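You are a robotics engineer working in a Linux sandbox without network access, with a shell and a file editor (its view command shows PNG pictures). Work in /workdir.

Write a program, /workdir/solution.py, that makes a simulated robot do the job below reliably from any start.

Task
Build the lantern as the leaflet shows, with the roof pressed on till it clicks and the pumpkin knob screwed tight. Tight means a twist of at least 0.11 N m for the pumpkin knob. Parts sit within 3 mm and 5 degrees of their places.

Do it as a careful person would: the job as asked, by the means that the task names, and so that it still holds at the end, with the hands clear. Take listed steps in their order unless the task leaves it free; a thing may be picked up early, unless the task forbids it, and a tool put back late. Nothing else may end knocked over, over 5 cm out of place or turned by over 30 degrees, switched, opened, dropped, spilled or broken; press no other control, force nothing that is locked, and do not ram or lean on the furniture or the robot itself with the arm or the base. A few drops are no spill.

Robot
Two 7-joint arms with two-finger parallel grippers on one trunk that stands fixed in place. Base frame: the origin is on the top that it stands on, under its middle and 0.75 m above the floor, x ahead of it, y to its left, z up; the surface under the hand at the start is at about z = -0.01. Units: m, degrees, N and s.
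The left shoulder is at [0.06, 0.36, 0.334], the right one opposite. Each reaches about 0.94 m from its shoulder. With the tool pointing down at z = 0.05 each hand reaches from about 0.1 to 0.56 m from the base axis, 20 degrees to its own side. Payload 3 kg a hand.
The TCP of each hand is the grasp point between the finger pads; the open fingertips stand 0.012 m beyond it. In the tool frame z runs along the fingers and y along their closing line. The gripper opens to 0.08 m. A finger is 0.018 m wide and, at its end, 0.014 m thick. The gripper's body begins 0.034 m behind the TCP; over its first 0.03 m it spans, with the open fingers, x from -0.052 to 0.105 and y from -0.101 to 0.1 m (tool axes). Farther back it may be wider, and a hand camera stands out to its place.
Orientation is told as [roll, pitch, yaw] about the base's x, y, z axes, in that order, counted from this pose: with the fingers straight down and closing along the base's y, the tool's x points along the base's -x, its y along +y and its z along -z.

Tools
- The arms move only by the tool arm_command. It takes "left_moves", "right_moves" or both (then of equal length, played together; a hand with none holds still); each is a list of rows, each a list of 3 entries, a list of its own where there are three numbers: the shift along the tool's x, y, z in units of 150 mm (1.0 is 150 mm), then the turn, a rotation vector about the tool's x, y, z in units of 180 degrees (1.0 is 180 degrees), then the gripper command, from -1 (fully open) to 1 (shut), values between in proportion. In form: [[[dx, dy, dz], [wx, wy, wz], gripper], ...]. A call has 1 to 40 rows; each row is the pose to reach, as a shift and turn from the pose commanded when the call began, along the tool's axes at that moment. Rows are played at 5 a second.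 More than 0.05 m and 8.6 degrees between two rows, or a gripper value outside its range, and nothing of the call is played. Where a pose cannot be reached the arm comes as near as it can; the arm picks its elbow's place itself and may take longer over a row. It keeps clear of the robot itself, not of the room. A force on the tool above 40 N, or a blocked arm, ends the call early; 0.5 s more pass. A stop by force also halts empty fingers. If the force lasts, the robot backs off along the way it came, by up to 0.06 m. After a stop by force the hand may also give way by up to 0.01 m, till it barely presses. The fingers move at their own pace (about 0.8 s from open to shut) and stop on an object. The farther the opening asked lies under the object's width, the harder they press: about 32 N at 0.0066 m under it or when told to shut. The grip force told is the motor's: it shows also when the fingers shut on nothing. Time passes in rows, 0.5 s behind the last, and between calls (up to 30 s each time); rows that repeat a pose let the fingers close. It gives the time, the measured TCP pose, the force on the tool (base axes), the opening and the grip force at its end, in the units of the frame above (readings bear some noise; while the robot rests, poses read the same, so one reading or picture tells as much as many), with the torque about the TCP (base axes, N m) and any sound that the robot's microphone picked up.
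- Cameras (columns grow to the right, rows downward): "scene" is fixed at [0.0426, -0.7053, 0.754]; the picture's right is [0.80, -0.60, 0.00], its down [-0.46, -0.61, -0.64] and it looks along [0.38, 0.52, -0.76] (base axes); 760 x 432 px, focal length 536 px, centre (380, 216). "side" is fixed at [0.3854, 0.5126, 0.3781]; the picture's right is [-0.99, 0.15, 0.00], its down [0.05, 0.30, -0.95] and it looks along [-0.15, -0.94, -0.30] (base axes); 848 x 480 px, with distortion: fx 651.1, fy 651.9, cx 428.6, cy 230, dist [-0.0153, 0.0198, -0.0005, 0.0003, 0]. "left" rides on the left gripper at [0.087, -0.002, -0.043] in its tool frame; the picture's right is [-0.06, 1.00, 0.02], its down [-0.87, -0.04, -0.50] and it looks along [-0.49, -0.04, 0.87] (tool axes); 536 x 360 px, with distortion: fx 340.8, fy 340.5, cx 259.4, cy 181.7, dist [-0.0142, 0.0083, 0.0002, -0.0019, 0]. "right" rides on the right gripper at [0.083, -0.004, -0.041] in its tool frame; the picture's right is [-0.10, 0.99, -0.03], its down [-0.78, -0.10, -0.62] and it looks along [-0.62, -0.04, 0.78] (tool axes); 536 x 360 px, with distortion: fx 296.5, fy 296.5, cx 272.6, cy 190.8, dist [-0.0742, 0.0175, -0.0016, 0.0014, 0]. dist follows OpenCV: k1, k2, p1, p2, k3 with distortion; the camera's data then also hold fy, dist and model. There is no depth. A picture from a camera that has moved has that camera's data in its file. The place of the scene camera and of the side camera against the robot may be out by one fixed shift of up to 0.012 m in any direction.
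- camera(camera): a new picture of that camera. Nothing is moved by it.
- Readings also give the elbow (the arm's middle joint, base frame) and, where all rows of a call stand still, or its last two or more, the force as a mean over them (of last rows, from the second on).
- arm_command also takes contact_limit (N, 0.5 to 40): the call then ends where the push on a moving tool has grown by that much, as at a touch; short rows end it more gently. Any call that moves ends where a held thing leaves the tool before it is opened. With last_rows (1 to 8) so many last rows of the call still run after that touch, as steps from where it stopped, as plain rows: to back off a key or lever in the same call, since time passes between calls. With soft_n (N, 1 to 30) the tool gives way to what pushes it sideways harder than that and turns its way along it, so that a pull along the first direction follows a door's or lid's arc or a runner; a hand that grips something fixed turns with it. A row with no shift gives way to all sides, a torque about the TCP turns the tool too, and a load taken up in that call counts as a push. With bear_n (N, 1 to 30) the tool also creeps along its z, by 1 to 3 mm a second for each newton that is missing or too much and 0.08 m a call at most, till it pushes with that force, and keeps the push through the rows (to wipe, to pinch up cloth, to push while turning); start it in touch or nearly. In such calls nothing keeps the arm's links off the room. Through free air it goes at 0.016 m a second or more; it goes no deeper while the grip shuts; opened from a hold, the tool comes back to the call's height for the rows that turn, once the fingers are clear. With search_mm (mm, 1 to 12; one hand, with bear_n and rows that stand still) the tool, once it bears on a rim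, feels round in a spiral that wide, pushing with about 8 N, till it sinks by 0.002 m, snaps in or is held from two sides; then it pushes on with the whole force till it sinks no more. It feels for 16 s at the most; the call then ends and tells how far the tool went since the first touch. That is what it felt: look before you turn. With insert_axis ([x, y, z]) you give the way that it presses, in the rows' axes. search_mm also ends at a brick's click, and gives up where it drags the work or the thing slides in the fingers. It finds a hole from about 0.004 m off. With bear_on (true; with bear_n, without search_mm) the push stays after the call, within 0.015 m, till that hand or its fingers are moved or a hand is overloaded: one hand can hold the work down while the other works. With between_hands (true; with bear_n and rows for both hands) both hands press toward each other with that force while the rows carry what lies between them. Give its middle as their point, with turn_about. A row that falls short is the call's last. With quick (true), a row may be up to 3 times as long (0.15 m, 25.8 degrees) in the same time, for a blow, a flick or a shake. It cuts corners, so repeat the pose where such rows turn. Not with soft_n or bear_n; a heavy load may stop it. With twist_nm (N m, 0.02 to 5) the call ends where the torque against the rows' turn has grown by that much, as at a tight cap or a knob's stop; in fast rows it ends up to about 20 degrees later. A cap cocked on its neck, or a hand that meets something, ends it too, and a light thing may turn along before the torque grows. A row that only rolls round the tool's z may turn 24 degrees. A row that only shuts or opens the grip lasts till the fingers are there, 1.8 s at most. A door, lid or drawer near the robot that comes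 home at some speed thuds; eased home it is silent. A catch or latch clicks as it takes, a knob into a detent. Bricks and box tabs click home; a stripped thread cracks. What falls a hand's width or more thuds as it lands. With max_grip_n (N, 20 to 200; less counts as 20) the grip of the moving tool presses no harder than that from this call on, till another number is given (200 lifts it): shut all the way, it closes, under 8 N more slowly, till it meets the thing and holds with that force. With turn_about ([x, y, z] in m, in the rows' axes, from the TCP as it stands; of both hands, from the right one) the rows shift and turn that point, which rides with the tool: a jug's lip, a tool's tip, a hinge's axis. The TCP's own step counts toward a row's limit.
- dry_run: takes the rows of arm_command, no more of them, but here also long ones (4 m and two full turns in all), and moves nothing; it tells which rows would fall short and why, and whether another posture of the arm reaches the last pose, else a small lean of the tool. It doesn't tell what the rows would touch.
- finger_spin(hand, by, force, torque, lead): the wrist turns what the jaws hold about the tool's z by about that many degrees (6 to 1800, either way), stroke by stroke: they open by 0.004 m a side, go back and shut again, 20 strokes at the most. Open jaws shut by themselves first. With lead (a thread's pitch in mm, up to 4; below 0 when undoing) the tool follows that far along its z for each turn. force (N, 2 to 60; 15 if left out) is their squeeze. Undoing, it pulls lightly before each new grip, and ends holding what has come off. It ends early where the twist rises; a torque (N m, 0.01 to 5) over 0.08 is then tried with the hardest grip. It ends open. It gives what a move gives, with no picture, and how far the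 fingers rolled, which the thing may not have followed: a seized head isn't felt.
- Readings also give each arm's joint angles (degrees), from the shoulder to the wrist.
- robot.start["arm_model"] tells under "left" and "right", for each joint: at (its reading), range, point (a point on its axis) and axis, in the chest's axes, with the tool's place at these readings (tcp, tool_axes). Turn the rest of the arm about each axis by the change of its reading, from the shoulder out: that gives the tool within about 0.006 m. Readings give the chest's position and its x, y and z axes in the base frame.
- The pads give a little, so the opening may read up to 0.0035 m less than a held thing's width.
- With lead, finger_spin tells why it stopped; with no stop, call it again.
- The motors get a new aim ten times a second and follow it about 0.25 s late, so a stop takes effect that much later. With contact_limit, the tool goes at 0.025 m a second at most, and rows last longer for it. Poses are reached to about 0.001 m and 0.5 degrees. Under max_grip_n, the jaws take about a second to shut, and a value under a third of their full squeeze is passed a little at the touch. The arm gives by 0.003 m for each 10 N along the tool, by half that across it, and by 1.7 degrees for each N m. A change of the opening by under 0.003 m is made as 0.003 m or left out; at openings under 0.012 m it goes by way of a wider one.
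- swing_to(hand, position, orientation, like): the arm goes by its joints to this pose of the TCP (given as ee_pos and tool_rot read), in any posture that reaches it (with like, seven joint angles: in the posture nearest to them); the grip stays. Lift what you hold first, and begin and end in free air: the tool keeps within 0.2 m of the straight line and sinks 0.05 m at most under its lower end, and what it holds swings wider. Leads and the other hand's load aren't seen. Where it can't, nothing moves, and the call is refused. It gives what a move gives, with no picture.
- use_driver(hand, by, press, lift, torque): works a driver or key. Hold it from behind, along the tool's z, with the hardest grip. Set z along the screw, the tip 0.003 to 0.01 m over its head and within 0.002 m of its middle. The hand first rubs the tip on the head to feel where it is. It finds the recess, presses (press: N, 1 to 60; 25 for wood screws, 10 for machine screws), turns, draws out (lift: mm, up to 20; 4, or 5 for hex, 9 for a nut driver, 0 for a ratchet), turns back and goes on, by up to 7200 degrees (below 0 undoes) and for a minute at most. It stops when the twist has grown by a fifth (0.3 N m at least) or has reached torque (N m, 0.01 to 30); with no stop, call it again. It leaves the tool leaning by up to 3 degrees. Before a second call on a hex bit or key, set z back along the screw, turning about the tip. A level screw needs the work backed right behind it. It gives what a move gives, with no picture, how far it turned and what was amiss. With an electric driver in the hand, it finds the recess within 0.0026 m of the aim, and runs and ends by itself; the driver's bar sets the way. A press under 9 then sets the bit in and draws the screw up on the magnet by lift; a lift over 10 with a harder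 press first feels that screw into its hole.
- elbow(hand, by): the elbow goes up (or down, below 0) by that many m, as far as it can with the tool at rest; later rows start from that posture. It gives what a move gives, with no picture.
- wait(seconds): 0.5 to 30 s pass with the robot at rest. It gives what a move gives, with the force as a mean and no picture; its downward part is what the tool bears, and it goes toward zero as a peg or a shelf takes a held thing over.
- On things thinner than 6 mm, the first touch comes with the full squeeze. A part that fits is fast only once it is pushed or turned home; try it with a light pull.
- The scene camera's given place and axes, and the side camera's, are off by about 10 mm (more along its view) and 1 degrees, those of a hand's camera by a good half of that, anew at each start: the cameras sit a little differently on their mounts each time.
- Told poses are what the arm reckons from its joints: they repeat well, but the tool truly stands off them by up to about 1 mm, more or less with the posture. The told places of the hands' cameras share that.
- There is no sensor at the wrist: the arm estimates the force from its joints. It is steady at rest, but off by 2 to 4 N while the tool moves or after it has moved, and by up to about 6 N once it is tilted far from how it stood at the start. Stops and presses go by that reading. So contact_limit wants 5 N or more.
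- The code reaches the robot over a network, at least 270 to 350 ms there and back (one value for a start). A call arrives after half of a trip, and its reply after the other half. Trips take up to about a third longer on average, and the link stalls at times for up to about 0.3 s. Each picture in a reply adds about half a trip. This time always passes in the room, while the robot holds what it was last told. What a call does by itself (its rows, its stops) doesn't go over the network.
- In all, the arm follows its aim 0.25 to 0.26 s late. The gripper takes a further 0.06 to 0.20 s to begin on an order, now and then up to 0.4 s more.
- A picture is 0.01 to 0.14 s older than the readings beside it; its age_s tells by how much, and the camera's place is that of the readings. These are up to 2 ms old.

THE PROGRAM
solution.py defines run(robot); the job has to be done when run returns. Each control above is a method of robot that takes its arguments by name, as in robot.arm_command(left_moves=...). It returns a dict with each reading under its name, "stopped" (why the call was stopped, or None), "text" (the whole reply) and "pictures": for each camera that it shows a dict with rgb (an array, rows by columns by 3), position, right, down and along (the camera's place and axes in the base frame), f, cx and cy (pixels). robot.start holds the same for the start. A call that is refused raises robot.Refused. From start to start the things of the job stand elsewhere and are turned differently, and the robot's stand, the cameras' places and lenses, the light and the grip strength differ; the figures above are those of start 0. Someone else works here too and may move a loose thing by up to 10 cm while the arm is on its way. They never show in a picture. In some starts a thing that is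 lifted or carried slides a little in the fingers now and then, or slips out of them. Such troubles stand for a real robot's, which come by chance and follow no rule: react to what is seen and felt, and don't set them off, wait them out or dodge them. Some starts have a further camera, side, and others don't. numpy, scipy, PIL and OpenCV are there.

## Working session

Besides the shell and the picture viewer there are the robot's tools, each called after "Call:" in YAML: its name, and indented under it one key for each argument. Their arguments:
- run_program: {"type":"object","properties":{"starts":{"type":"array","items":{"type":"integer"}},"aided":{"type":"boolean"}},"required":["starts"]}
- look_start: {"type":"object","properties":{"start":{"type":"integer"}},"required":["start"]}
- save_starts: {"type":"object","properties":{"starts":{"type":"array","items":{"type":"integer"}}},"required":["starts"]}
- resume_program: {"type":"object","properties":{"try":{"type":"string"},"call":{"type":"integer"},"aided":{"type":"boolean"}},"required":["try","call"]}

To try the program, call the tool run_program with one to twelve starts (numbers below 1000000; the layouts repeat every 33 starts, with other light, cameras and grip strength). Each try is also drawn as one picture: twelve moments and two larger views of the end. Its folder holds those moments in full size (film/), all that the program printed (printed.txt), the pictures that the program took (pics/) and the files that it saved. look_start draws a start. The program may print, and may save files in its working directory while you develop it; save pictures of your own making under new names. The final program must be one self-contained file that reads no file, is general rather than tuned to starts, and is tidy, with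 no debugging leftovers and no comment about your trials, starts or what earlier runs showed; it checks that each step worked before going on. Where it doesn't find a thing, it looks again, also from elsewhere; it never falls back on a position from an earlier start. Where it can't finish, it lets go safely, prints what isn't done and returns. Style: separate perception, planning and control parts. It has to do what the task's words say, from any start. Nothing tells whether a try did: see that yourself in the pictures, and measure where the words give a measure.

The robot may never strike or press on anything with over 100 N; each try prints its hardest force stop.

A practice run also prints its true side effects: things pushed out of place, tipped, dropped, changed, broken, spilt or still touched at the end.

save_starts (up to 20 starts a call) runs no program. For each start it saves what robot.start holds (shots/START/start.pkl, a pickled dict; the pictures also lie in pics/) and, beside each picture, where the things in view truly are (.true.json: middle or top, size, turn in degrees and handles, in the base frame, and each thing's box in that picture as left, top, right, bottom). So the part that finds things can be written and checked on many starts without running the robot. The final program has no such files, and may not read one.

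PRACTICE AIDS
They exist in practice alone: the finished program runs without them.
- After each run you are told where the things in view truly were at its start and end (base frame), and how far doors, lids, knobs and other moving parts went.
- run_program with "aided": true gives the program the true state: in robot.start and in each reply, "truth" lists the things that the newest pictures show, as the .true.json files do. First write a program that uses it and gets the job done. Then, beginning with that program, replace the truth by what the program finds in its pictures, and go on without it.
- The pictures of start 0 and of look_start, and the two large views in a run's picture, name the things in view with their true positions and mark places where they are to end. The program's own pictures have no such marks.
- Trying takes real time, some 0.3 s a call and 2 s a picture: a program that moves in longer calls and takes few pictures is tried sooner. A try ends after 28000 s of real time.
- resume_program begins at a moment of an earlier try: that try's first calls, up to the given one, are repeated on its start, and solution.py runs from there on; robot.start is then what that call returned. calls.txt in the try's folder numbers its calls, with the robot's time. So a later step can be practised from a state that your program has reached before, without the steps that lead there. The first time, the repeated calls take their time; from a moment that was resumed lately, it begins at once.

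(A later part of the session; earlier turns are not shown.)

```bash
cd /workdir && cat src/28_scene.py src/30_space.py
```

```text
class Scene:
    """What is known about the table: where the parts are and what else stands there."""

    STANCE = spread(0.5, 0.5, 0.5, 0.08, 0.08, 0.08)
    GRIP = spread(0.5, 0.1, 0.5, 0.15, 0.5, 0.15)
    SEATED = spread(0.5, 0.5, 3, 0.7, 0.7, 0.5)

    def __init__(self):
        self.belief, self.stances, self.serial = Belief(), {}, itertools.count()
        self.clutter, self.homes, self.taken_from, self.excuse = np.zeros((0, 3)), {}, None, 0.0
        self.belief.put("table", None, pose((0, 0, -0.005)), spread(0, 0, 8))
        for hand in HANDS:
            self.belief.put(hand, None, pose(), spread(4, 4, 5, 0.5, 0.5, 0.5))

    def level(self):
        return self.belief.place("table")[2, 3]

    def seat(self, name):
        return self.belief.place(SEATS[name][0]) @ SEATS[name][1]

    def place(self, name):
        """The part's pose; a pane that leans in the holder gives way, and counts as upright."""
        place = self.belief.place(name)
        if self.belief.parents[name] != "holder":
            return place
        return upright(*apply(place, 0.005 * UP) - 0.005 * UP, yaw_of(place))

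    def base_of(self, name):
        """The thing on the table that carries the part, or the part itself."""
        return self.belief.chain(name)[1]

    def held(self, hand):
        """The part in this hand, if any."""
        holds = hand in self.stances and self.belief.parents.get("grip") == self.stances[hand][0]
        return self.belief.children("grip")[0] if holds else None

    def grasp(self, name):
        """The tool's pose in the frame of the part that it holds."""
        return inverse(self.belief.poses["grip"] @ self.belief.poses[name])

    def stand(self, hand, q, told):
        """Notes a hand's posture. The error of its told pose changes as far as the posture does."""
        belief, node = self.belief, next(self.serial)
        if hand in self.stances:
            old, old_q, old_told = self.stances[hand]
            share = np.exp(-np.linalg.norm(q - old_q) / (200 * DEG) - 0.01)
            kept = blend(pose(), inverse(old_told) @ belief.poses[old], share)
            belief.put(node, None, told @ kept, self.STANCE * np.sqrt(1 - share ** 2))
            belief.inherit(node, old, share)
            belief.parents = {child: node if parent == old else parent for child, parent in belief.parents.items()}
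        else:
            belief.put(node, None, told, self.STANCE)
        self.stances[hand] = node, q, told
        return node

    def take(self, hand, name, grasp):
        self.taken_from = self.belief.parents[name], self.belief.poses[name]
        self.belief.put("grip", self.stances[hand][0], pose(), self.GRIP)
        self.belief.put(name, "grip", inverse(grasp), np.zeros(6))
        self.unsettle(name)

    def leave(self, name, parent, local):
        """Notes that the held part now stands on the table or in another part."""
        self.belief.put(name, parent, local, on_table(name) if parent == "table" else self.SEATED / (1 + 2 * (name == "knob")))
        self.belief.drop("grip")

    def unsettle(self, name, scale=1.0):
        """Allows for the part to have slipped in the fingers or to have been nudged."""
        parent = self.belief.parents[name]
        if parent == "grip":
            self.belief.loosen("grip", scale * spread(2, 0, 2, pitch=0.3 if name == "knob" else 3))
            self.belief.loosen(name, scale * spread(0, 0, 0, yaw=4 * (name == "roof")))
        else:
            self.belief.loosen(self.base_of(name), scale * 0.3 * on_table(self.base_of(name)))
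            if parent != "table":
                self.belief.loosen(name, min(scale, 1) * (IN_HOLDER if parent == "holder" else self.SEATED))

    def update(self, views, names):
        """Takes in the views. Returns those of the named parts, and of their bases, that should show but do not."""
        trials, parents = [], self.belief.parents
        bases = [self.base_of(name) for name in names if parents[name] != "grip"]
        for scale, reaches in ((0, (12, 8, 5, 3, 2, 2)), (3, (30, 22, 15, 10, 6, 3, 2, 2))):
            for name in names:
                self.unsettle(name, scale)
            belief, tally = fit(self.belief, views, self.belief.parts(), reaches)
            DEBUG("update", views, belief, tally, names)
            shares = {part: support(counts, self.excuse if parents[part] == "table" else 0.7) for part, counts in tally.items()}
            shown = [part for part, counts in tally.items() if counts[:, 1].sum() > 20]
            sought = [part for part in (*bases, *names) if part in shown or part in bases and part in names]
            trials.append((sum(support(tally[part]) for part in sought) - 0.03 * scale, self.belief.copy(), reaches, belief, shares))
            if all(support(tally[part]) > CONFIRMED for part in sought):
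                break
        _, prior, reaches, self.belief, shares = max(trials, key=lambda trial: trial[0])
        confirmed = [part for part, share in shares.items() if share > STILL_THERE]
        if set(shown) - set(confirmed):
            self.belief = fit(prior, views, confirmed, reaches)[0]
        return [part for part in sought if part not in confirmed]

    def lower(self, name, depth):
        """Notes that the part should have sunk by that much."""
        self.belief.poses[name] = shifted(self.belief.poses[name], -depth * UP)
        self.belief.loosen(name, np.pad((0.2, 0.2, 0.7), (0, 3)) * depth)

    def turned_along(self, views, angle):
        """Follows the frame, which may have turned clockwise by up to that angle. Returns how far it did."""
        self.age()
        before, trials = self.belief.poses["frame"], []
        group = [part for part in self.belief.parts() if "frame" in self.belief.chain(part)]
        for guess in np.arange(0, max(angle - 8 * DEG, -85 * DEG), -8 * DEG):
            prior = self.belief.copy()
            prior.poses["frame"] = before @ pose(rot=turn(2, guess))
            prior.loosen("frame", 0.3 * on_table("frame"))
            belief, tally = fit(prior, views, group, (12, 8, 5, 3, 2, 2))
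            trials.append((support(np.vstack(list(tally.values()))), belief))
            DEBUG("update", views, belief, tally, [])
            if trials[-1][0] > 0.62:
                break
        self.belief = max(trials, key=lambda trial: trial[0])[1]
        return wrap(yaw_of(inverse(before) @ self.belief.poses["frame"]), np.pi / 2)

    def age(self):
        """Lets old measurements fade, so that an error in them does not last."""
        belief, current = self.belief, [stance[0] for stance in self.stances.values()]
        for node in [node for node in belief.poses if isinstance(node, int) and node not in current]:
            belief.drop(node)
        for part in belief.children("table"):
            belief.loosen(part, 0.015 * on_table(part))
        for pane in belief.children("holder"):
            belief.loosen(pane, 0.25 * IN_HOLDER)

    def search(self, views, name):
        """Looks for a part anywhere on the table."""
        belief = find(self.belief, views, name)
        if belief:
            self.belief, self.homes[name] = belief, belief.place(name)[:3, 3]
        return belief is not None

    def obstacles(self, without=()):
        """Points on everything, but for the given nodes and what they carry."""
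        belief = self.belief
        return np.vstack([self.clutter] + [apply(self.place(part), SHAPES[part].skin) for part in belief.parts()
                                           if not set(belief.chain(part)) & set(without)])


# ======================================================================================
# PLANNING
# ======================================================================================

def crowding(room, least, plenty):
    """A cost that is 0 with plenty of room, 1 with the least, and infinite below that."""
    return np.where(room < least, np.inf, ramp(room, plenty, least) ** 2)


def best_of_each(index, cost, count):
    """Positions of the cheapest finite entries for each value of the index."""
    order = np.lexsort((cost, index))
    rank = np.arange(len(order)) - np.searchsorted(index[order], index[order])
    return order[(rank < count) & np.isfinite(cost[order])]


def joint_steps(start, end, step=3 * DEG):
    return np.linspace(start, end, int(abs(end - start).max() / step) + 2)


class Space:
    """Where one arm can go with its load, among points on the things and fixed balls of the robot."""

    PLENTY = 0.04

    def __init__(self, arm, opening, load, points, level, fixed, keep_out):
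        self.arm, self.level, self.fixed, self.keep_out = arm, level, fixed, keep_out
        self.tool_balls, self.guard = np.vstack([arm.gripper(opening), *load]), arm.guard(opening)
        self.tree = cKDTree(points, balanced_tree=False)
        self.top = points[:, 2].max(initial=level)

    def gaps(self, balls):
        """The gap between each ball and the table with the things on it."""
        gaps = np.minimum(balls[..., 2] - balls[..., 3] - self.level, self.PLENTY)
        low = balls[..., 2] - balls[..., 3] < self.top + self.PLENTY
        for chosen in (low & (balls[..., 3] < 0.025), low & (balls[..., 3] >= 0.025)):
            if chosen.any():
                near = balls[chosen]
                distance = self.tree.query(near[:, :3], eps=0.02,
                                           distance_upper_bound=near[:, 3].max() + self.PLENTY)[0]
                gaps[chosen] = np.minimum(gaps[chosen], distance - near[:, 3])
        return gaps

    def hand_room(self, tools):
        """The gap round the hand. The small balls are the fingertips, which need less of it."""
        balls = carried(tools, self.tool_balls)
        return np.min([(self.gaps(balls) * np.where(balls[..., 3] < 0.01, 3, 1)).min(-1),
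                       between(balls, np.vstack([self.fixed, self.arm.foot])),
                       2 * between(carried(tools, self.guard), self.keep_out)], axis=0)

    def arm_room(self, q):
        """The gap between the links and everything else, the arm's own hand included."""
        balls = self.arm.balls(q)
        shoulder, links, forearm = balls[..., :7, :], balls[..., 7:26, :], balls[..., 15:26, :]
        return np.min([self.gaps(links).min(-1), between(balls[..., :26, :], self.fixed),
                       between(forearm, np.vstack([self.arm.foot, self.keep_out])),
                       between(balls[..., 20:, :], shoulder),
                       (np.minimum(balls[..., :2] - FENCE[0], FENCE[1] - balls[..., :2])
                        - balls[..., 3:]).min((-1, -2))], axis=0)

    def awkwardness(self, q, roll=0.0):
        """The cost of a posture by itself; the last joint is to have that much roll to spare."""
        margins = np.minimum(q - self.arm.low, self.arm.high - q)
        margins[..., 6] -= roll
        return (crowding(margins, 1.5 * DEG, 20 * DEG).sum(-1) + crowding(-q[..., 3], 33 * DEG, 60 * DEG)
                + 0.25 * (q[..., 2] ** 2 + q[..., 4] ** 2) + 0.2 * ramp(margins[..., 6], 90 * DEG, 0))

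    def reach(self, tracks, roll=0.0):
        """The cost of each track of tool poses, and the postures along it."""
        room = self.hand_room(tracks[:, -1])
        room[room > 0] = self.hand_room(tracks[room > 0]).min(1)
        crowded = 2 * crowding(room, 0.002, 0.025)
        live = np.flatnonzero(np.isfinite(crowded))
        index, q = self.arm.solve(tracks[live, -1])
        eased = best_of_each(index, abs(q[:, 4]), 1)
        q = np.vstack([q, self.arm.untwisted(q[eased], tracks[live[index[eased]], -1])])
        index, cost = live[np.append(index, index[eased])], self.awkwardness(q, roll)
        costs, best = np.full(len(tracks), np.inf), np.zeros(tracks.shape[:2] + (7,))
        plain, rest = best_of_each(index, cost, 14), best_of_each(index, cost, 200)
        for tried in (plain, np.setdiff1d(rest, plain)[::2]):
            tried = tried[np.isinf(costs[index[tried]])]
            found, costs[found], best[found] = self._trace(tracks, index[tried], q[tried], roll)
        return costs + crowded, best

    def _trace(self, tracks, index, q, roll):
        """Follows the tracks back from postures at their ends: the index, cost and postures of the best for each."""
        postures, cost = np.repeat(q[:, None], tracks.shape[1], axis=1), np.zeros(len(q))
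        for k in reversed(range(tracks.shape[1])):
            q, reached = self.arm.follow(postures[:, k], tracks[index, k])
            here = self.awkwardness(q, roll) + crowding(self.arm_room(q), 0.012, self.PLENTY)
            postures[:, :k + 1], cost = q[:, None], np.maximum(cost, np.where(reached, here, np.inf))
            kept = best_of_each(index, cost, 6 if k else 1)
            index, cost, postures = index[kept], cost[kept], postures[kept]
        return index, cost, postures

    def swing_room(self, q):
        return np.minimum(self.arm_room(q), self.hand_room(self.arm.tool(q)))

    def route(self, start, goal, rng, avoided=()):
        """Postures to swing through, past the avoided ones and ending with the goal; None where no way is found."""
        ends = np.array([start, goal])
        end_rooms = self.swing_room(ends) - 0.002

        def clear(q):
            away = np.linalg.norm(q[:, None] - ends, axis=2)
            wide = [np.linalg.norm(q - bad, axis=1) > 0.5 * np.linalg.norm(bad - ends, axis=1).min() for bad in avoided]
            return np.all([self.swing_room(q) >= np.minimum((end_rooms + 0.03 * away).min(1), 0.025), *wide], axis=0)

        def joined(a, b):
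            q = joint_steps(a, b)
            return bool(clear(q[len(q) // 8::len(q) // 4 + 1]).all() and clear(q).all())

        if joined(start, goal):
            return [goal]
        low, high = self.arm.low + 10 * DEG, self.arm.high - 10 * DEG
        high[3] = -45 * DEG
        outbound, inbound = [], []
        for scatter in (10, 15, 20, 25, 30, 40, 50, 60):
            stops = start + rng.random((60, 1)) * (goal - start) + rng.normal(0, scatter * DEG, (60, 7))
            stops = stops.clip(low, high)
            stops = stops[clear(stops)]
            for stop in sorted(stops, key=lambda q: np.linalg.norm(q - ends, axis=1).sum()):
                leaves, arrives = joined(start, stop), joined(stop, goal)
                if leaves and arrives:
                    return [stop, goal]
                pairs = [(stop, q) for q in inbound[-8:]] * leaves + [(q, stop) for q in outbound[-8:]] * arrives
                for pair in pairs:
                    if joined(*pair):
                        return [*pair, goal]
                outbound += [stop] * leaves
                inbound += [stop] * arrives
        return None


def looking(eyes, target, downs):
    """Camera poses at the eyes that face the target, with the picture's down as near as can be to downs."""
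    along = unit(target - eyes)
    right = unit(np.cross(downs, along))
    return pose(eyes, np.stack([right, np.cross(along, right), along], axis=-1))


def survey_poses(arm):
    """Tool poses on a zigzag round the arm's foot, from the middle outward, looking down."""
    bearings = arm.outward * np.linspace(-75, 93, 13) * DEG
    radial = turn(2, bearings)[:, :, 0]
    outer = (np.arange(len(bearings)) % 2)[:, None]
    foot = arm.shoulder * (1, 1, 0)
    eyes, targets = foot + (0.26 + 0.07 * outer) * radial + 0.48 * UP, foot + (0.29 + 0.24 * outer) * radial
    over_table = (targets[:, 1] > TABLE[0, 1]) & (targets[:, 1] < TABLE[1, 1])
    return looking(eyes, targets, radial)[over_table] @ inverse(arm.bracket)
```

```bash
cd /workdir && cat src/32_planner.py src/40_rig.py
```

```text
# height: of the grip on the part; width: of the part there; opening: of the fingers round it;
# lift: of the part over its seat when it arrives; entry: how deep it goes into the seat.
Handling = namedtuple("Handling", "height width opening lift entry")
HANDLING = {"candle": Handling(0.046, 0.038, 0.05, 0.11, RING_TOP - FLOOR),
            "roof": Handling(0.047, 0.035, 0.052, 0.05, POST_TOP - ROOF_SEAT),
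            "knob": Handling(0.013, 0.03, 0.042, 0.045, STUD_TOP - BOSS_TOP),
            **dict.fromkeys(PANES, Handling(0.065, 0.003, 0.026, 0.11, POST_TOP - FLOOR))}
APPROACH, NEAR, HOP = 0.085, 0.03, 0.015
STROKE, LEAD = np.linspace(60, -60, 7) * DEG, MM / (2 * np.pi)  # the knob's turn for each grip, and its thread

# A hand holds the named part with the grasp and brings it to the place; the postures start with a hover.
Move = namedtuple("Move", "cost hand name grasp place postures")


def cheapest(moves):
    return min(filter(None, moves), key=lambda move: move.cost, default=None)


def price(move, most=np.inf):
    return most if move is None else min(move.cost, most)


def grasps(name):
    """The ways to hold a part, plainest first: their costs, and tool poses all round it in its frame."""
    if name in PANES:
        tilts, rolls, shifts, depths = (0, 10, 20, 30, 45), (0,), (0, 15, 28), (0, 6)
    elif name == "knob":
        tilts, rolls, shifts, depths = (0, 10, 18, 24, 28, 36, 44, 52), (0, 8), (0, 4), (3.5, 8)
    elif name == "candle":
        tilts, rolls, shifts, depths = (0, 15, 25, 35, 45, 60), (0,), (0, 4), (0, 7)
    else:
        tilts, rolls, shifts, depths = (0, 10, 20), (0,), (0,), (0, 2.5)
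    both_ways = (np.unique(np.outer(values, (-1, 1))) for values in (tilts, rolls, shifts))
    tilt, roll, shift, depth = np.array(list(itertools.product(*both_ways, depths))).T
    costs = 0.3 * (tilt != 0) + (tilt / 40) ** 2 + abs(roll) / 15 + np.sqrt(abs(shift) / 30) + (depth - depths[0]) / 8
    holds = (pose(np.outer(shift, (MM, 0, 0)) + HANDLING[name].height * UP, turn(0, roll * DEG) @ turn(1, tilt * DEG))
             @ pose(np.outer(depth, MM * UP), TOOL_DOWN))
    turns = pose(rot=turn(2, np.linspace(0, 2 * np.pi, 2 if name in PANES else 24, endpoint=False)))
    return np.sort(costs), turns @ holds[np.argsort(costs), None]


def plain_grasp(name):
    return grasps(name)[1][0, 0]


def batches(costs, size):
    """Slices of growing length through rising costs, each with its least cost."""
    start = 0
    while start < len(costs):
        yield costs[start], slice(start, start + size)
        start, size = start + size, 2 * size


def alike(name, place):
    """The poses in which the part looks the same as in this one."""
    return place @ pose(rot=turn(2, np.linspace(0, 2 * np.pi, SYMMETRY[name], endpoint=False)))


def backed(tool, distance):
    return tool @ pose(-distance * UP)


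class Planner:
    """Chooses hands, grasps, postures and points of view."""

    def __init__(self, arms, scene):
        self.arms, self.scene = arms, scene
        self.refused = {hand: [] for hand in HANDS}
        shapes = np.array([(0, -25, 0, -115, 0, 95, 0), (0, -10, 0, -50, 0, 80, 0)]) * DEG
        self.parks = {hand: np.array([shape + np.eye(7)[0] * arm.outward * bearing * DEG
                                      for shape in shapes for bearing in (0, 25, 50, 75, 100)])
                      for hand, arm in arms.items()}

    def space(self, hand, opening, other_q=None, without=()):
        """The room for one arm and its load; with no posture given, the other arm is expected to make way."""
        arm, neighbour, scene = self.arms[hand], self.arms[other(hand)], self.scene
        fixed, held = [POLE, neighbour.foot], scene.held(hand)
        if other_q is not None:
            fixed.append(neighbour.balls(other_q).reshape(-1, 4) + (0, 0, 0, 0.01))
        load = carried(inverse(scene.grasp(held)), SHAPES[held].balls) if held and held not in without else []
        points = np.vstack([scene.obstacles([held, *without]), POLE_FOOT.skin, arm.plate, neighbour.plate])
        return Space(arm, opening, load, points, scene.level() if len(scene.clutter) else TALLEST,
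                     np.vstack(fixed), np.vstack([arm.keep_out, neighbour.keep_out]))

    def room_between(self, hand, postures, other_postures):
        """The gap between a run of postures of the hand's arm and each of the other arm's postures."""
        balls = self.arms[hand].balls(postures)
        return np.stack([between(balls, rest).min(-1) for rest in self.arms[other(hand)].balls(other_postures)], -1)

    def resting_postures(self, hand, q, other_postures):
        """The postures in which the arm is out of the other's way, best first."""
        parks = self.parks[hand]
        costs = (3 * crowding(self.room_between(other(hand), other_postures, parks), 0.02, 0.15)
                 + 0.3 * np.linalg.norm(parks - q, axis=1))
        return parks[np.argsort(costs)[:np.isfinite(costs).sum()]]

    def _reach(self, hand, space, track, roll=0.0):
        tracks = np.stack(track, -3)
        flat = tracks.reshape((-1,) + tracks.shape[-3:])
        costs, postures = space.reach(flat, roll)
        live = np.isfinite(costs)
        costs[live] += crowding(self.room_between(hand, postures[live], self.parks[other(hand)]).max(-1), 0.025, 0.07)
        for tool in self.refused[hand]:
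            costs += 8 * ramp(np.linalg.norm((flat[:, -1] - tool) * (1, 1, 1, 15), axis=(1, 2)), 0.5, 0)
        return costs.reshape(tracks.shape[:-3]), postures.reshape(tracks.shape[:-2] + (7,))

    def _picks(self, hand, space, name, source, holds):
        tools = source @ holds
        costs, postures = self._reach(hand, space, [backed(tools, APPROACH), backed(tools, NEAR),
                                                    shifted(tools, HOP * UP), tools])
        live = np.isfinite(costs) & (tools[..., 2, 2] > -0.999) & (name not in PANES)
        for distance in (NEAR, APPROACH):
            swept = carried(shifted(source, HOP * UP - distance * tools[live, :3, 2]), SHAPES[name].balls)
            costs[live] += crowding(space.gaps(swept).min(-1), -0.003, 0.005)
        return costs, postures

    def _placings(self, hand, space, name, tools, final):
        screwed = final and name == "knob"
        track = [shifted(tools, share * HANDLING[name].lift * UP) for share in (1, 0.4, 0)]
        costs, postures = self._reach(hand, space, track, screwed * (STROKE[0] + 10 * DEG))
        if final and name in ("roof", "knob"):
            square = (tools[..., 2, 2] < -np.cos(7 * DEG))
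            costs += np.where(square, 0, np.inf if screwed else 4)
        if screwed:
            costs += crowding(space.hand_room(tools[..., None, :, :] @ pose(rot=turn(2, STROKE))).min(-1), 0.003, 0.025)
        return costs, postures

    def transfer(self, name, source, goal, final=True):
        """The best way to take the part at the source and set it down at the goal; either may be left out."""
        best, (style_costs, styles) = None, grasps(name)
        spaces = {hand: self.space(hand, HANDLING[name].opening, without=[name]) for hand in HANDS}
        if name == "knob" and final and goal is not None:
            style_costs, styles = style_costs[:1], styles[:1]
        for (least, batch), (hand, space) in itertools.product(batches(style_costs, 1), spaces.items()):
            if least > price(best):
                break
            holds = styles[batch]
            costs, postures = np.zeros(holds.shape[:2]), np.zeros(holds.shape[:2])
            if source is not None:
                costs, postures = self._picks(hand, space, name, source, holds)
            live = np.isfinite(costs).any(1)
            if goal is not None and live.any():
                ends = self._placings(hand, space, name, goal @ holds[live], final)[0]
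                costs[live] += np.tile(ends.reshape(len(ends), SYMMETRY[name], -1).min(1), SYMMETRY[name])
            costs += style_costs[batch, None]
            k = np.unravel_index(costs.argmin(), costs.shape)
            if costs[k] < price(best):
                best = Move(costs[k], hand, name, holds[k], goal, postures[k])
        return best

    def free_spots(self, name, count):
        """Places where the part could stand clear of everything and is easy to reach."""
        spots = table_grid([(0.1, -0.75), (0.46, 0.3)], 0.01, self.scene.level()).reshape(-1, 3)
        points = np.vstack([self.scene.obstacles([name]), POLE_FOOT.skin] + [arm.plate for arm in self.arms.values()])
        room = cKDTree(points[:, :2]).query(spots[:, :2])[0] - np.linalg.norm(SHAPES[name].skin[:, :2], axis=1).max()
        reaches = np.array([np.linalg.norm((spots - arm.shoulder)[:, :2], axis=1) for arm in self.arms.values()])
        cost = crowding(room, 0.01, 0.07) + crowding(reaches.min(0), 0.2, 0.34) + ramp(reaches.max(0), 0.68, 0.79)
        chosen = []
        while len(chosen) < count and np.isfinite(cost).any():
            chosen.append(spots[cost.argmin()])
            cost[np.linalg.norm(spots - chosen[-1], axis=1) < 0.07] = np.inf
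        return [pose(spot) for spot in chosen]

    def relay(self, name):
        """The best way to bring the part to a free spot from which it can be fitted."""
        source, seat = self.scene.place(name), self.scene.seat(name)
        onward = [(price(self.transfer(name, spot, seat)), spot) for spot in self.free_spots(name, 8)]
        best, pick = None, price(self.transfer(name, source, None))
        for cost, spot in sorted(onward, key=lambda entry: entry[0]):
            if cost + pick + 1 < price(best):
                move = self.transfer(name, source, spot, False)
                if cost + price(move) < price(best):
                    best = move._replace(cost=cost + move.cost)
        return best

    def trouble(self, name):
        """How hard it is to get the part to its seat. Only a pane cannot be set down on the way."""
        source, seat = self.scene.place(name), self.scene.seat(name)
        ends = [(source, seat)] if name in PANES else [(source, None), (None, seat)]
        return sum(price(self.transfer(name, *pair), 20) * (1 + (pair[0] is None)) for pair in ends)

    def _drag(self, handle, shift):
        source, (style_costs, holds) = self.scene.place(handle), grasps(handle)
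        tools, moves = source @ holds[:15], []
        for hand in HANDS:
            track = [backed(tools, APPROACH), shifted(backed(tools, APPROACH), shift), shifted(tools, shift), tools]
            costs, postures = self._reach(hand, self.space(hand, HANDLING[handle].opening, without=[handle]), track)
            costs += style_costs[:15, None]
            moves += [Move(costs[k], hand, handle, holds[k], shifted(source, shift), postures[k])
                      for k in zip(*np.nonzero(costs < np.inf))]
        return moves

    def _shifts(self, carrier):
        """Shifts that keep the frame or the holder near its place and clear of other things."""
        place = self.scene.belief.place(carrier)
        homeward = (self.scene.homes[carrier] - place[:3, 3]) * (1, 1, 0)
        if carrier == "holder":
            shifts = np.outer((-0.04, -0.025, 0.025, 0.04), place[:3, 1])
        else:
            shifts = homeward + turn(2, np.arange(8) * np.pi / 4) @ (0.036, 0, 0)
        around = np.vstack([self.scene.obstacles([carrier]), POLE_FOOT.skin] + [a.plate for a in self.arms.values()])
        tree, skin = cKDTree(around[:, :2]), apply(place, SHAPES[carrier].balls[:, :3])
        least = min(tree.query(skin[:, :2])[0].min(), 0.012)
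        return [shift for shift in shifts if np.linalg.norm(shift - homeward) < 0.043
                and all(tree.query((skin + share * shift)[:, :2])[0].min() >= least for share in (0.5, 1))]

    def shove(self, name):
        """A short drag of the frame or the holder, by a part in it, that makes the part much easier to fit."""
        belief, options = self.scene.belief, []
        now = self.trouble(name)
        if now < (5 if name in PANES else 9):
            return None
        for carrier in ("holder", "frame"):
            if belief.children(carrier):
                start = belief.poses[carrier]
                for shift in self._shifts(carrier):
                    belief.poses[carrier] = shifted(start, shift)
                    options.append((self.trouble(name), carrier, shift))
                belief.poses[carrier] = start
        for trouble, carrier, shift in sorted(options, key=lambda option: option[0]):
            if trouble < now - 2:
                handles = ["roof"] if "roof" in belief.children(carrier) else belief.children(carrier)
                move = cheapest(move for handle in handles for move in self._drag(handle, shift))
                if price(move) < now - 1:
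                    return move
        return None

    def set_down(self, hand, name, grasp, place, final):
        """The best way for the hand to have the part at the place with that grasp, or None."""
        goals = alike(name, place)
        space = self.space(hand, HANDLING[name].width + 0.01, without=[name])
        costs, postures = self._placings(hand, space, name, goals @ grasp, final)
        k = costs.argmin()
        return Move(costs[k], hand, name, grasp, goals[k], postures[k]) if costs[k] < np.inf else None

    def viewpoints(self, hand, q, other_postures, targets, distance, wish):
        """Postures from which the hand's camera sees the target points, best first.

        The wish gives a cost to each direction from the targets to the camera.
        """
        arm, middle = self.arms[hand], targets.mean(0)
        space = self.space(hand, 0.08, other_postures)
        bearing, rise, far = np.array(list(itertools.product(
            np.arange(0, 360, 20) * DEG, np.array([14, 27, 42, 58, 75]) * DEG, (1, 1.3, 1.75)))).T
        outward = (turn(2, bearing) @ turn(1, -rise))[:, :, 0]
        eyes = middle + distance * far[:, None] * outward
        rays = targets[:, None] + np.linspace(0.05, 0.9, 16)[:, None] * (eyes[:, None] - targets)[:, :, None]
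        rays = np.pad(rays, ((0, 0),) * 3 + ((0, 1),))
        neighbour = self.arms[other(hand)]
        bodies = np.vstack([neighbour.foot, neighbour.balls(other_postures[-1], neighbour.hand)])
        hidden = (between(rays, bodies) < 0.003) | (space.gaps(rays[:, :, 7:]).min(-1) < 0.007)
        merits = np.repeat(wish(outward) + 5 * hidden.mean(1) + 1.5 * (far - 1), 6)
        rolls = pose(rot=turn(2, np.arange(6) * np.pi / 3))
        tools = (looking(eyes, middle, -UP)[:, None] @ rolls @ inverse(arm.bracket)).reshape(-1, 4, 4)
        merits += crowding(space.hand_room(tools), 0.02, space.PLENTY)
        order, found = np.argsort(merits)[:np.isfinite(merits).sum()], []
        for least, batch in batches(merits[order], 40):
            if sum(cost < least + 1 for cost, _ in found) >= 4:
                break
            costs, postures = space.reach(tools[order[batch], None])
            costs += merits[order[batch]] + 0.12 * np.linalg.norm(postures[:, 0] - q, axis=1)
            costs += crowding(space.arm_room(postures[:, 0]), 0.025, space.PLENTY)
            found += [entry for entry in zip(costs, postures[:, 0]) if entry[0] < np.inf]
        return [posture for _, posture in sorted(found, key=lambda entry: entry[0])[:6]]


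# ======================================================================================
# CONTROL
# ======================================================================================

class Setback(Exception):
    """A step did not work out; another attempt may."""


class Rig:
    """The robot's calls, in poses and metres."""

    GIVE = 0.0003  # metres for each newton along the tool

    def __init__(self, robot):
        self.robot, self.reading, self.clicked = robot, robot.start, False
        self.arms = {hand: Arm(hand, robot.start) for hand in HANDS}
        self.aim = {hand: self.tool(hand) for hand in HANDS}
        self.opening = {hand: self.width(hand) for hand in HANDS}

    def tool(self, hand):
        return tool_pose(self.reading, hand)

    def joints(self, hand):
        return self.arms[hand].from_reading(self.reading[hand + "_joint angles"])

    def width(self, hand):
        return self.reading[hand + "_gripper_width"]

    def force(self, hand):
        return np.array(self.reading[hand + "_contact_force"])

    def twist(self, hand):
        return self.reading[hand + "_torque"][2]

    def balls(self):
        return np.vstack([TRUNK] + [rows for hand, arm in self.arms.items()
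                                   for rows in (arm.foot, arm.balls(self.joints(hand), arm.gripper(self.width(hand))))])

    def rest(self, seconds=0.5):
        self.reading = self.robot.wait(seconds=seconds)

    def picture(self, hand):
        return self.robot.camera(camera=hand)["pictures"][hand]

    def _rows(self, hand, poses, step, hold):
        here, axes = self.aim[hand], self.aim[hand][:3, :3]
        rows, last, grip = [], np.zeros(6), float(np.clip(1 - self.opening[hand] / 0.04, -1, 1))
        for target in poses:
            move = np.append((target[:3, 3] - here[:3, 3]) @ axes, rot_log(axes.T @ target[:3, :3]))
            count = max(np.linalg.norm((move - last)[:3]) / step, np.linalg.norm((move - last)[3:]) / (8 * DEG))
            rows += list(np.linspace(last, move, int(count) + 2)[1:])
            last = move
        return {hand + "_moves": [[(row[:3] / 0.15).tolist(), (row[3:] / np.pi).tolist(), grip]
                                  for row in rows + [last] * hold]}

    def _call(self, control, **arguments):
        try:
            return control(**arguments)
        except self.robot.Refused as refusal:
            raise Setback(f"the robot refused: {refusal}") from None

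    def can_go(self, hand, *poses):
        reply = self._call(self.robot.dry_run, **self._rows(hand, poses, 0.02, 0))
        return not any("fall short" in key for key in reply)

    def go(self, hand, *poses, step=0.012, hold=1, **options):
        """Moves the tool in straight lines through the poses. Returns why it stopped early, if it did."""
        self.reading = self._call(self.robot.arm_command, **self._rows(hand, poses, step, hold), **options)
        self.clicked |= any(sound in str(self.reading.get("heard")) for sound in ("snap", "click"))
        stopped = self.reading["stopped"] or next((key for key in self.reading if "out of reach" in key), None)
        self.aim[hand] = self.tool(hand) if stopped else poses[-1]
        return stopped

    def grip(self, hand, opening):
        self.opening[hand] = opening
        self.go(hand, self.aim[hand])

    def swing(self, hand, stops):
        """Moves the joints straight through the postures. Returns the posture that it could not pass, if any."""
        arm, path = self.arms[hand], [self.joints(hand)]
        for stop in stops:
            path += list(np.linspace(path[-1], stop, int(abs(stop - path[-1])[:6].max() / (70 * DEG)) + 2)[1:])
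        for last, q in zip(path, path[1:]):
            tool = arm.tool(q)
            angles = Rotation.from_matrix(tool[:3, :3] @ TOOL_DOWN).as_euler("xyz", degrees=True)
            try:
                self.reading = self.robot.swing_to(hand=hand, position=tool[:3, 3].tolist(),
                                                   orientation=angles.tolist(), like=arm.to_reading(q).tolist())
            except self.robot.Refused:
                return (last + q) / 2
            self.aim[hand] = self.tool(hand)
            if self.reading["stopped"]:
                raise Setback(f"a swing fell short: {self.reading['stopped']}")
            if gap(self.tool(hand), tool)[0] > 0.01 or abs(self.joints(hand) - q)[[1, 3, 5]].max() > 12 * DEG:
                return (last + q) / 2
            self.aim[hand] = tool
        return None
```

```bash
cd /workdir && cat src/42_mover.py src/44_builder.py
```

```text
class Mover:
    """Brings the arms from posture to posture, clear of the things and of each other."""

    def __init__(self, rig, scene, planner):
        self.rig, self.scene, self.planner = rig, scene, planner
        self.rng = np.random.default_rng(0)

    def note(self, hand):
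        self.scene.stand(hand, self.rig.joints(hand), self.rig.tool(hand))

    def space(self, hand):
        for side in filter(self.scene.held, HANDS):
            self.note(side)
        return self.planner.space(hand, self.rig.width(hand), self.rig.joints(other(hand)))

    def draw_back(self, hand):
        """Takes the hand up or back in a straight line, if that gives it more room."""
        rig, space, here = self.rig, self.space(hand), self.rig.aim[hand]
        slanted = turn(2, np.arange(8) * np.pi / 4) @ unit(np.array([1.0, 0, 1]))
        ways, lengths = np.vstack([UP, unit(UP - here[:3, 2]), -here[:3, 2], slanted]), np.arange(13) * 0.01
        tools = shifted(here, ways[:, None] * lengths[:, None]).reshape(-1, 4, 4)
        q, reached = space.arm.follow(np.tile(rig.joints(hand), (len(tools), 1)), tools)
        room = space.swing_room(q).reshape(len(ways), -1)
        fine = (reached & (space.arm.margin(q) > DEG) & (q[:, 3] < -30 * DEG)).reshape(room.shape)
        fine = np.cumprod(fine & (room > min(room[0, 0] - 0.004, 0.01)), axis=1) > 0
        merit = np.minimum(room, 0.03) - 0.02 * lengths
        merit[-len(slanted):] -= 0.008
        best = np.where(fine, merit, -1).argmax()
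        if best % len(lengths):
            rig.go(hand, tools[best], hold=0)

    def _swing(self, hand, goal):
        rig, avoided = self.rig, []
        while abs(goal - rig.joints(hand)).max() > DEG:
            self.draw_back(hand)
            route = self.space(hand).route(rig.joints(hand), goal, self.rng, avoided) if len(avoided) < 3 else None
            if route is None:
                return False
            avoided.append(rig.swing(hand, route))
            if avoided[-1] is None:
                break
        return True

    def park(self, hand, other_postures):
        """Rests the arm where it leaves room for these postures of the other."""
        parks = self.planner.resting_postures(hand, self.rig.joints(hand), other_postures)
        return any(self._swing(hand, q) for q in parks[self.space(hand).swing_room(parks) > 0.015][:3])

    def travel(self, hand, postures):
        """Swings to the first of the postures, with the other arm clear of them all."""
        rig, neighbour = self.rig, other(hand)
        for attempt in range(3):
            if attempt == 2:
                self.park(hand, np.vstack([rig.joints(neighbour), self.planner.parks[neighbour]]))
            if attempt:
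                clear = self.park(neighbour, np.vstack([postures, rig.joints(hand)]))
            else:
                clear = self.planner.room_between(hand, postures, rig.joints(neighbour)[None])[0] > 0.06
            if clear and self._swing(hand, postures[0]):
                return
        raise Setback(f"the {hand} arm finds no way")

    def visit(self, hand, postures):
        """Swings to the first of the postures to which there is a way, while the other arm stays."""
        return any(self._swing(hand, q) for q in postures)


class Watcher:
    """Points the hands' cameras at things and passes the pictures on to the scene."""

    def __init__(self, mover):
        self.mover, self.rig, self.scene, self.planner = mover, mover.rig, mover.scene, mover.planner

    def views(self, *hands):
        rig, views = self.rig, []
        rig.rest()
        for hand in hands:
            picture, bracket = rig.picture(hand), rig.arms[hand].bracket
            stance = self.scene.stand(hand, rig.joints(hand), camera_pose(picture) @ inverse(bracket))
            views.append(View(picture, hand, stance, bracket, rig.balls()))
        return views

    def look(self, hands, *names):
        """Measures the parts afresh. Returns those that are not where they should be."""
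        views = self.views(*hands)
        self.scene.age()
        return self.scene.update(views, names)

    def sweep(self):
        """Pictures of the whole table from above."""
        views = []
        for hand, order in (("right", 1), ("left", -1)):
            if not self.scene.held(hand):
                costs, postures = self.planner.space(hand, 0.08).reach(survey_poses(self.rig.arms[hand])[::order, None])
                for track in postures[np.isfinite(costs)]:
                    self.mover.travel(hand, track)
                    views += self.views(hand)
        return views

    def survey(self):
        """Finds all parts and maps what else stands on the table."""
        scene, views = self.scene, self.sweep()
        missing = [name for name in CUES if name not in scene.belief.poses and not scene.search(views, name)]
        scene.update(views, [])
        bodies = np.vstack([TRUNK] + [arm.foot for arm in self.rig.arms.values()])
        scene.clutter = map_clutter(scene.belief, views, bodies, self.mover.rng)
        scene.age()
        if missing:
            raise Setback("not found: " + ", ".join(missing))

    def aim(self, hand, targets, distance, wish, other_postures=()):
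        """Brings the hand's camera to where it sees the targets; the other arm stays. Tells whether it could."""
        others = np.array([*other_postures, self.rig.joints(other(hand))])
        return self.mover.visit(hand, self.planner.viewpoints(hand, self.rig.joints(hand), others, targets, distance, wish))

    def relocate(self, name):
        """Finds a thing again that has moved: from above its last place, from the sides, then everywhere."""
        scene, rig, views, used = self.scene, self.rig, [], [-UP]
        last = scene.belief.place(name)[:3, 3]
        targets = last + turn(2, np.arange(4) * np.pi / 2) @ (0.05, 0, 0.05)
        hands = sorted((hand for hand in HANDS if not scene.held(hand)),
                       key=lambda hand: np.linalg.norm(rig.tool(hand)[:3, 3] - last))
        for hand in (hands[0], hands[0], hands[-1], hands[-1]):
            self.mover.park(other(hand), rig.joints(hand)[None])
            if self.aim(hand, targets, 0.36, lambda out: 6 * (1 - out[:, 2]) + 6 * ramp((out @ np.transpose(used)).max(1), 0.8, 1)):
                views += self.views(hand)
                used.append(unit(scene.belief.camera(views[-1])[:3, 3] - last))
                if len(views) > 1 and scene.search(views, name):
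                    return
        if not scene.search(views + self.sweep(), name):
            raise Setback(f"the {name} is not to be found")


def rim_of(name):
    """Points round the part's foot, in its frame."""
    half = SHAPES[name].high
    return np.array([(half[0], 0, 0), (-half[0], 0, 0), (0, half[1], 0), (0, -half[1], 0)])


def nearest_alike(name, place, now):
    """Of the poses in which the part looks as it does in the place, the one nearest to its present pose."""
    spin = yaw_of(inverse(place) @ now)
    return place @ pose(rot=turn(2, spin - wrap(spin, 2 * np.pi / SYMMETRY[name]) * (SYMMETRY[name] < 24)))


class Builder:
    """The steps of the job."""

    RUN_UP = nudge(spread(6, 6, 0, 1.5, 1.5, 2))
    POISE, PROBE = 0.0025, 0.004
    AIMS = [nudge(spread(x, y, 0, yaw=yaw)) for x, y, yaw in
            ((0, 0, 0), (0, 0, 0), (0, 0.5, 0), (0, -0.5, 0), (0.7, 0, 0), (-0.7, 0, 0), (0, 0, 0.8), (0, 0, -0.8))]

    def __init__(self, robot):
        self.rig, self.scene = Rig(robot), Scene()
        self.planner = Planner(self.rig.arms, self.scene)
        self.mover = Mover(self.rig, self.scene, self.planner)
        self.watcher = Watcher(self.mover)
        self.done, self.stopovers, self.tight = [], [], False

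    def holding(self, hand, name):
        width = HANDLING[name].width
        return max(width - 0.005, 0.5 * width) < self.rig.width(hand) < width + 0.003

    def check_grip(self, hand, name):
        if not self.holding(hand, name):
            self.mover.note(hand)
            DEBUG("slip", name, self)
            self.scene.leave(name, *self.scene.taken_from)
            self.scene.unsettle(name)
            raise Setback(f"the {name} slipped out of the fingers")

    def confirm(self, hands, *names):
        """Looks at the parts; a thing that has moved is found again, and the step starts afresh."""
        for name in self.watcher.look(hands, *names):
            if self.scene.belief.parents[name] != "grip":
                self.watcher.relocate(self.scene.base_of(name))
            self.scene.excuse = min(self.scene.excuse + 0.5, 1)
            raise Setback(f"the {name} was not where it had been")

    def seize(self, move):
        """Closes the fingers on a part, after two looks at it on the way in."""
        rig, scene, hand, name = self.rig, self.scene, move.hand, move.name
        rig.grip(hand, HANDLING[name].opening)
        planned = scene.place(name) @ move.grasp
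        self.mover.travel(hand, move.postures)
        for distance in (NEAR, 0):
            self.confirm([hand], name)
            tool = scene.place(name) @ move.grasp
            if gap(tool, planned)[0] > 0.008:
                raise Setback(f"the {name} has shifted")
            if distance and not rig.can_go(hand, backed(tool, distance), tool, shifted(tool, HOP * UP)):
                self.planner.refused[hand].append(planned)
                raise Setback(f"the {hand} hand cannot get at the {name} that way")
            if rig.go(hand, backed(tool, distance), step=0.005, contact_limit=10):
                self.planner.refused[hand].append(planned)
                break
        else:
            rig.grip(hand, 0)
            if self.holding(hand, name):
                return
            rig.grip(hand, HANDLING[name].opening)
        rig.go(hand, backed(tool, APPROACH))
        self.watcher.relocate(scene.base_of(name))
        raise Setback(f"the {hand} hand did not get hold of the {name}")

    def pick(self, move):
        self.seize(move)
        self.scene.take(move.hand, move.name, move.grasp)
        raised = shifted(self.rig.aim[move.hand], HOP * UP)
        self.rig.go(move.hand, raised, backed(raised, APPROACH - HOP), step=0.008)
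        self.check_grip(move.hand, move.name)

    def let_go(self, hand, name):
        self.rig.grip(hand, HANDLING[name].width + 0.013)
        raised = shifted(self.rig.aim[hand], HOP * UP)
        self.rig.go(hand, raised, backed(raised, 0.045))

    def drag(self, move):
        """Slides the frame or the holder over the table by a part that stands in it."""
        carrier, shift = self.scene.base_of(move.name), (move.place - self.scene.place(move.name))[:3, 3]
        self.seize(move)
        start = self.rig.tool(move.hand)
        self.rig.go(move.hand, shifted(self.rig.aim[move.hand], shift), step=0.003, contact_limit=22)
        moved = (self.rig.tool(move.hand) - start)[:3, 3] * (1, 1, 0)
        self.scene.belief.poses[carrier] = shifted(self.scene.belief.poses[carrier], moved)
        for part in self.scene.belief.children(carrier):
            self.scene.unsettle(part)
        self.let_go(move.hand, move.name)
        self.confirm([move.hand], move.name)

    def put_aside(self, hand, name):
        """Stands the held part on a free spot of the table."""
        rig, scene = self.rig, self.scene
        moves = (self.planner.set_down(hand, name, scene.grasp(name), spot, False) for spot in self.stopovers + self.planner.free_spots(name, 8))
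        move = next(filter(None, moves), None)
        if move is None:
            raise Setback(f"the {name} cannot be set down")
        self.stopovers = []
        self.mover.travel(hand, move.postures)
        self.check_grip(hand, name)
        scene.unsettle(name)
        self.watcher.look([hand], name)
        tool = move.place @ scene.grasp(name)
        if not rig.go(hand, shifted(tool, 0.02 * UP), shifted(tool, 0.005 * UP), step=0.005, contact_limit=10):
            rig.go(hand, tool, step=0.001, contact_limit=10)
        scene.leave(name, "table", inverse(scene.belief.place("table")) @ move.place)
        self.let_go(hand, name)

    def watch_joint(self, move):
        """Brings the other hand's camera to where it sees the part meet its seat from a second side."""
        mouth = shifted(move.place, (HANDLING[move.name].entry + self.POISE) * UP)
        tool, arm = mouth @ move.grasp, self.rig.arms[move.hand]
        own_side = unit(tool[:3, 0] * (1, 1, 0))
        poised = arm.follow(move.postures[-1:], tool[None])[0] + np.outer(STROKE if move.name == "knob" else 0, np.eye(7)[6])
        rise = {"candle": 0.5, "roof": 0.25, "knob": 0.25}.get(move.name, 0.45)
        targets = apply(mouth, rim_of(move.name) * (0.5 if move.name == "roof" else 1))

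        def wish(outward):
            return 4 * ramp(abs(outward @ own_side), 0.45, 1) + 5 * ramp(abs(outward[:, 2] - rise), 0.1, 0.6)

        postures = self.planner.viewpoints(other(move.hand), self.rig.joints(other(move.hand)),
                                           np.vstack([self.rig.joints(move.hand), move.postures, poised]), targets, 0.19, wish)
        return [move.hand] + [other(move.hand)] * self.mover.visit(other(move.hand), postures)

    def misfit(self, name, height=0.0, offset=pose()):
        """The pose at that height over the part's seat, and the way from the rim of its foot to there."""
        now = self.scene.belief.place(name)
        goal = nearest_alike(name, shifted(self.scene.seat(name) @ offset, height * UP), now)
        return goal, apply(goal, rim_of(name)) - apply(now, rim_of(name))

    def heights(self, name):
        """How high the rim of the part's foot is over its seat."""
        return -self.misfit(name)[1][:, 2]

    def seated(self, name):
        goal, off = self.misfit(name)
        return (np.hypot(*off.mean(0)[:2]) < 2.5 * MM and self.heights(name).mean() < 2.5 * MM
                and gap(goal, self.scene.belief.place(name))[1] < 4.5 * DEG)

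    def review(self, hand, name, eyes, slip):
        """Measures the held part and the one that takes it afresh."""
        self.check_grip(hand, name)
        self.scene.unsettle(name, slip)
        self.scene.unsettle(SEATS[name][0], 0.2 * slip)
        self.confirm(eyes, name, SEATS[name][0])

    def line_up(self, hand, name, eyes, offset):
        """Poises the part just over its seat. Each try runs up the same way, so that the joints' friction repeats."""
        rig, height = self.rig, HANDLING[name].entry + self.POISE
        for attempt in range(7):
            goal, off = self.misfit(name, height + 0.004 * (attempt == 0), offset)
            DEBUG("misfit", name, off)
            if attempt > 1 and np.hypot(*off.T[:2]).max() < (0.16 + 0.03 * attempt) * MM and abs(off[:, 2]).max() < MM:
                return
            tool = goal @ inverse(self.scene.belief.place(name)) @ rig.aim[hand]
            tool = blend(rig.aim[hand], tool, 1 if attempt < 2 or abs(off).max() > 1.5 * MM else 0.65)
            rig.go(hand, shifted(tool @ self.RUN_UP, 0.016 * UP), shifted(tool, 0.008 * UP), tool, step=0.005, hold=2)
            self.review(hand, name, eyes, 0.1)

    def sink(self, hand, name, height, **options):
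        return self.rig.go(hand, shifted(self.rig.aim[hand], (height - self.heights(name).mean()) * UP), **options)

    def insert(self, hand, name, eyes):
        """Brings the held part into its seat. Later tries aim a little to the sides."""
        rig, entry = self.rig, HANDLING[name].entry
        drive_home = {"roof": self.press, "knob": self.start_thread}.get(name, self.lower)
        for offset in self.AIMS:
            self.line_up(hand, name, eyes, offset)
            poised = rig.aim[hand]
            self.sink(hand, name, entry - self.PROBE, step=0.002, hold=2)
            self.review(hand, name, eyes, 0.5)
            DEBUG("depth", name, self.misfit(name, entry)[1])
            if self.heights(name).max() < entry - 1.5 * MM and drive_home(hand, name, eyes):
                return
            rig.go(hand, shifted(poised, 0.004 * UP), step=0.004)
            self.review(hand, name, eyes, 1)
        raise Setback(f"the {name} does not go into its seat")

    def lower(self, hand, name, eyes):
        """Slides the part down its seat. Tells whether it got there."""
        for _ in range(4):
            before = self.heights(name).mean()
            if not self.sink(hand, name, 0.7 * MM, step=0.004, contact_limit=14):
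                return True
            self.review(hand, name, eyes, 1)
            if self.heights(name).mean() > before - 0.003:
                break
        return self.heights(name).max() < 0.002

    def press(self, hand, name, eyes):
        """Presses the roof on, harder and harder. Tells whether it clicked."""
        rig = self.rig
        rig.clicked = False
        seated = shifted(rig.aim[hand], -self.heights(name).mean() * UP)
        for depth in np.arange(0.002, 0.016, 0.002):
            if rig.go(hand, shifted(seated, -depth * UP), step=0.002, hold=2) or rig.clicked:
                break
        rig.go(hand, shifted(rig.aim[hand], rig.force(hand)[2] * rig.GIVE * UP), step=0.003)
        return rig.clicked

    def start_thread(self, hand, name, eyes):
        """Gives the knob its first turn."""
        axis = pose(self.scene.belief.place(name)[:3, 3])
        return not self.rig.go(hand, axis @ pose(rot=turn(2, STROKE[-1])) @ inverse(axis) @ self.rig.aim[hand])

    def stroke(self, hand, name, eyes, middle):
        """Turns the knob on by one grip, in short steps near its seat. Tells whether the lantern turned along."""
        rig, scene, height = self.rig, self.scene, max(self.heights(name).mean(), 0)
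        angles = STROKE if height < 2.2 * MM else STROKE[[0, -1]]
        heights = height + LEAD * (angles - angles[0]) * (4 if height > 4.8 * MM else 1)
        tools = pose(scene.seat(name)[:3, 3] + np.outer(heights, UP), turn(2, angles)) @ middle
        rig.grip(hand, HANDLING[name].opening)
        rig.go(hand, tools[0])
        rig.grip(hand, 0)
        if not self.holding(hand, name):
            raise Setback(f"the {name} came off its stud")
        for tool, angle in zip(tools[1:], np.diff(angles)):
            rig.go(hand, tool, hold=2)
            scene.lower(name, -LEAD * angle)
            along = scene.turned_along(self.watcher.views(*eyes), angle)
            DEBUG("stroke", self.heights(name)[:1], round(along / DEG, 1), rig.twist(hand))
            if along < -3 * DEG:
                return True
        return False

    def screw(self, move, eyes):
        """Runs the knob down and on until the whole lantern turns with it, or the fingers slip round it.

        Either takes at least twice the twist that is asked for.
        """
        yaw = yaw_of(move.place @ move.grasp @ pose(rot=TOOL_DOWN))
        middle = upright(0, 0, 0, yaw) @ plain_grasp(move.name)
        for _ in range(28):
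            if self.stroke(move.hand, move.name, eyes, middle):
                break
        self.tight = self.heights(move.name).mean() < 2 * MM

    def fit(self, move):
        """Takes the held part to its seat and leaves it there; a knob that is on its stud is screwed on."""
        scene, hand, name = self.scene, move.hand, move.name
        carrier, local = SEATS[name]
        self.mover.travel(hand, move.postures)
        eyes = self.watch_joint(move)
        if scene.held(hand):
            self.review(hand, name, eyes, 1)
            self.insert(hand, name, eyes)
            scene.leave(name, carrier, shifted(local, self.heights(name).mean() * (name == "knob") * UP))
        else:
            self.confirm(eyes, name)
        try:
            if name == "knob":
                self.screw(move, eyes)
        finally:
            self.let_go(hand, name)
        self.confirm(eyes, name)
        if not self.finished(name):
            raise Setback(f"the {name} is not seated")
        self.done.append(name)

    def finished(self, name):
        DEBUG("seated", name, self.misfit(name)[1])
        return self.seated(name) and (self.tight or name != "knob")

    def advance(self, name):
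        """Does the next thing that brings the part nearer to its seat."""
        scene, planner = self.scene, self.planner
        hand = next(filter(scene.held, HANDS), None)
        if hand:
            move = None if self.stopovers else planner.set_down(hand, name, scene.grasp(name), scene.seat(name), True)
            return self.fit(move) if move else self.put_aside(hand, name)
        if scene.belief.parents[name] == SEATS[name][0]:
            scene.unsettle(name)
            self.watcher.relocate("frame")
            if self.finished(name):
                return self.done.append(name)
            if name in ("roof", "knob"):
                move = cheapest(planner.set_down(hand, name, plain_grasp(name), scene.seat(name), True) for hand in HANDS)
                if name == "roof" or not move:
                    raise Setback(f"the {name} is fast, but not seated")
                return self.fit(move)
        shove = planner.shove(name)
        if shove:
            return self.drag(shove)
        move = planner.transfer(name, scene.place(name), scene.seat(name))
        relay = planner.relay(name) if price(move) > 4 and name not in PANES else None
        DEBUG("plan", name, move, relay)
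        self.stopovers = [relay.place] if price(relay) + 1 < price(move) else []
        if not (move or relay):
            raise Setback(f"neither hand can get the {name} to its seat")
        return self.pick(relay if self.stopovers else move)

    def build(self):
        for hand in HANDS:
            tool = self.rig.aim[hand]
            self.rig.go(hand, shifted(tool, max(0.42 - tool[2, 3], 0) * UP), step=0.03)
        self.watcher.survey()
        for name in SEATS:
            setbacks = self.scene.excuse = 0
            while name not in self.done:
                DEBUG("step", name, self)
                try:
                    self.advance(name)
                except Setback as setback:
                    print("Setback:", setback)
                    setbacks += 1 + 3 * ("into its seat" in str(setback) or "neither" in str(setback))
                    if setbacks > 5 or "to be found" in str(setback):
                        return


def run(robot):
    builder = Builder(robot)
    builder.build()
    print("Done:", builder.done)
```

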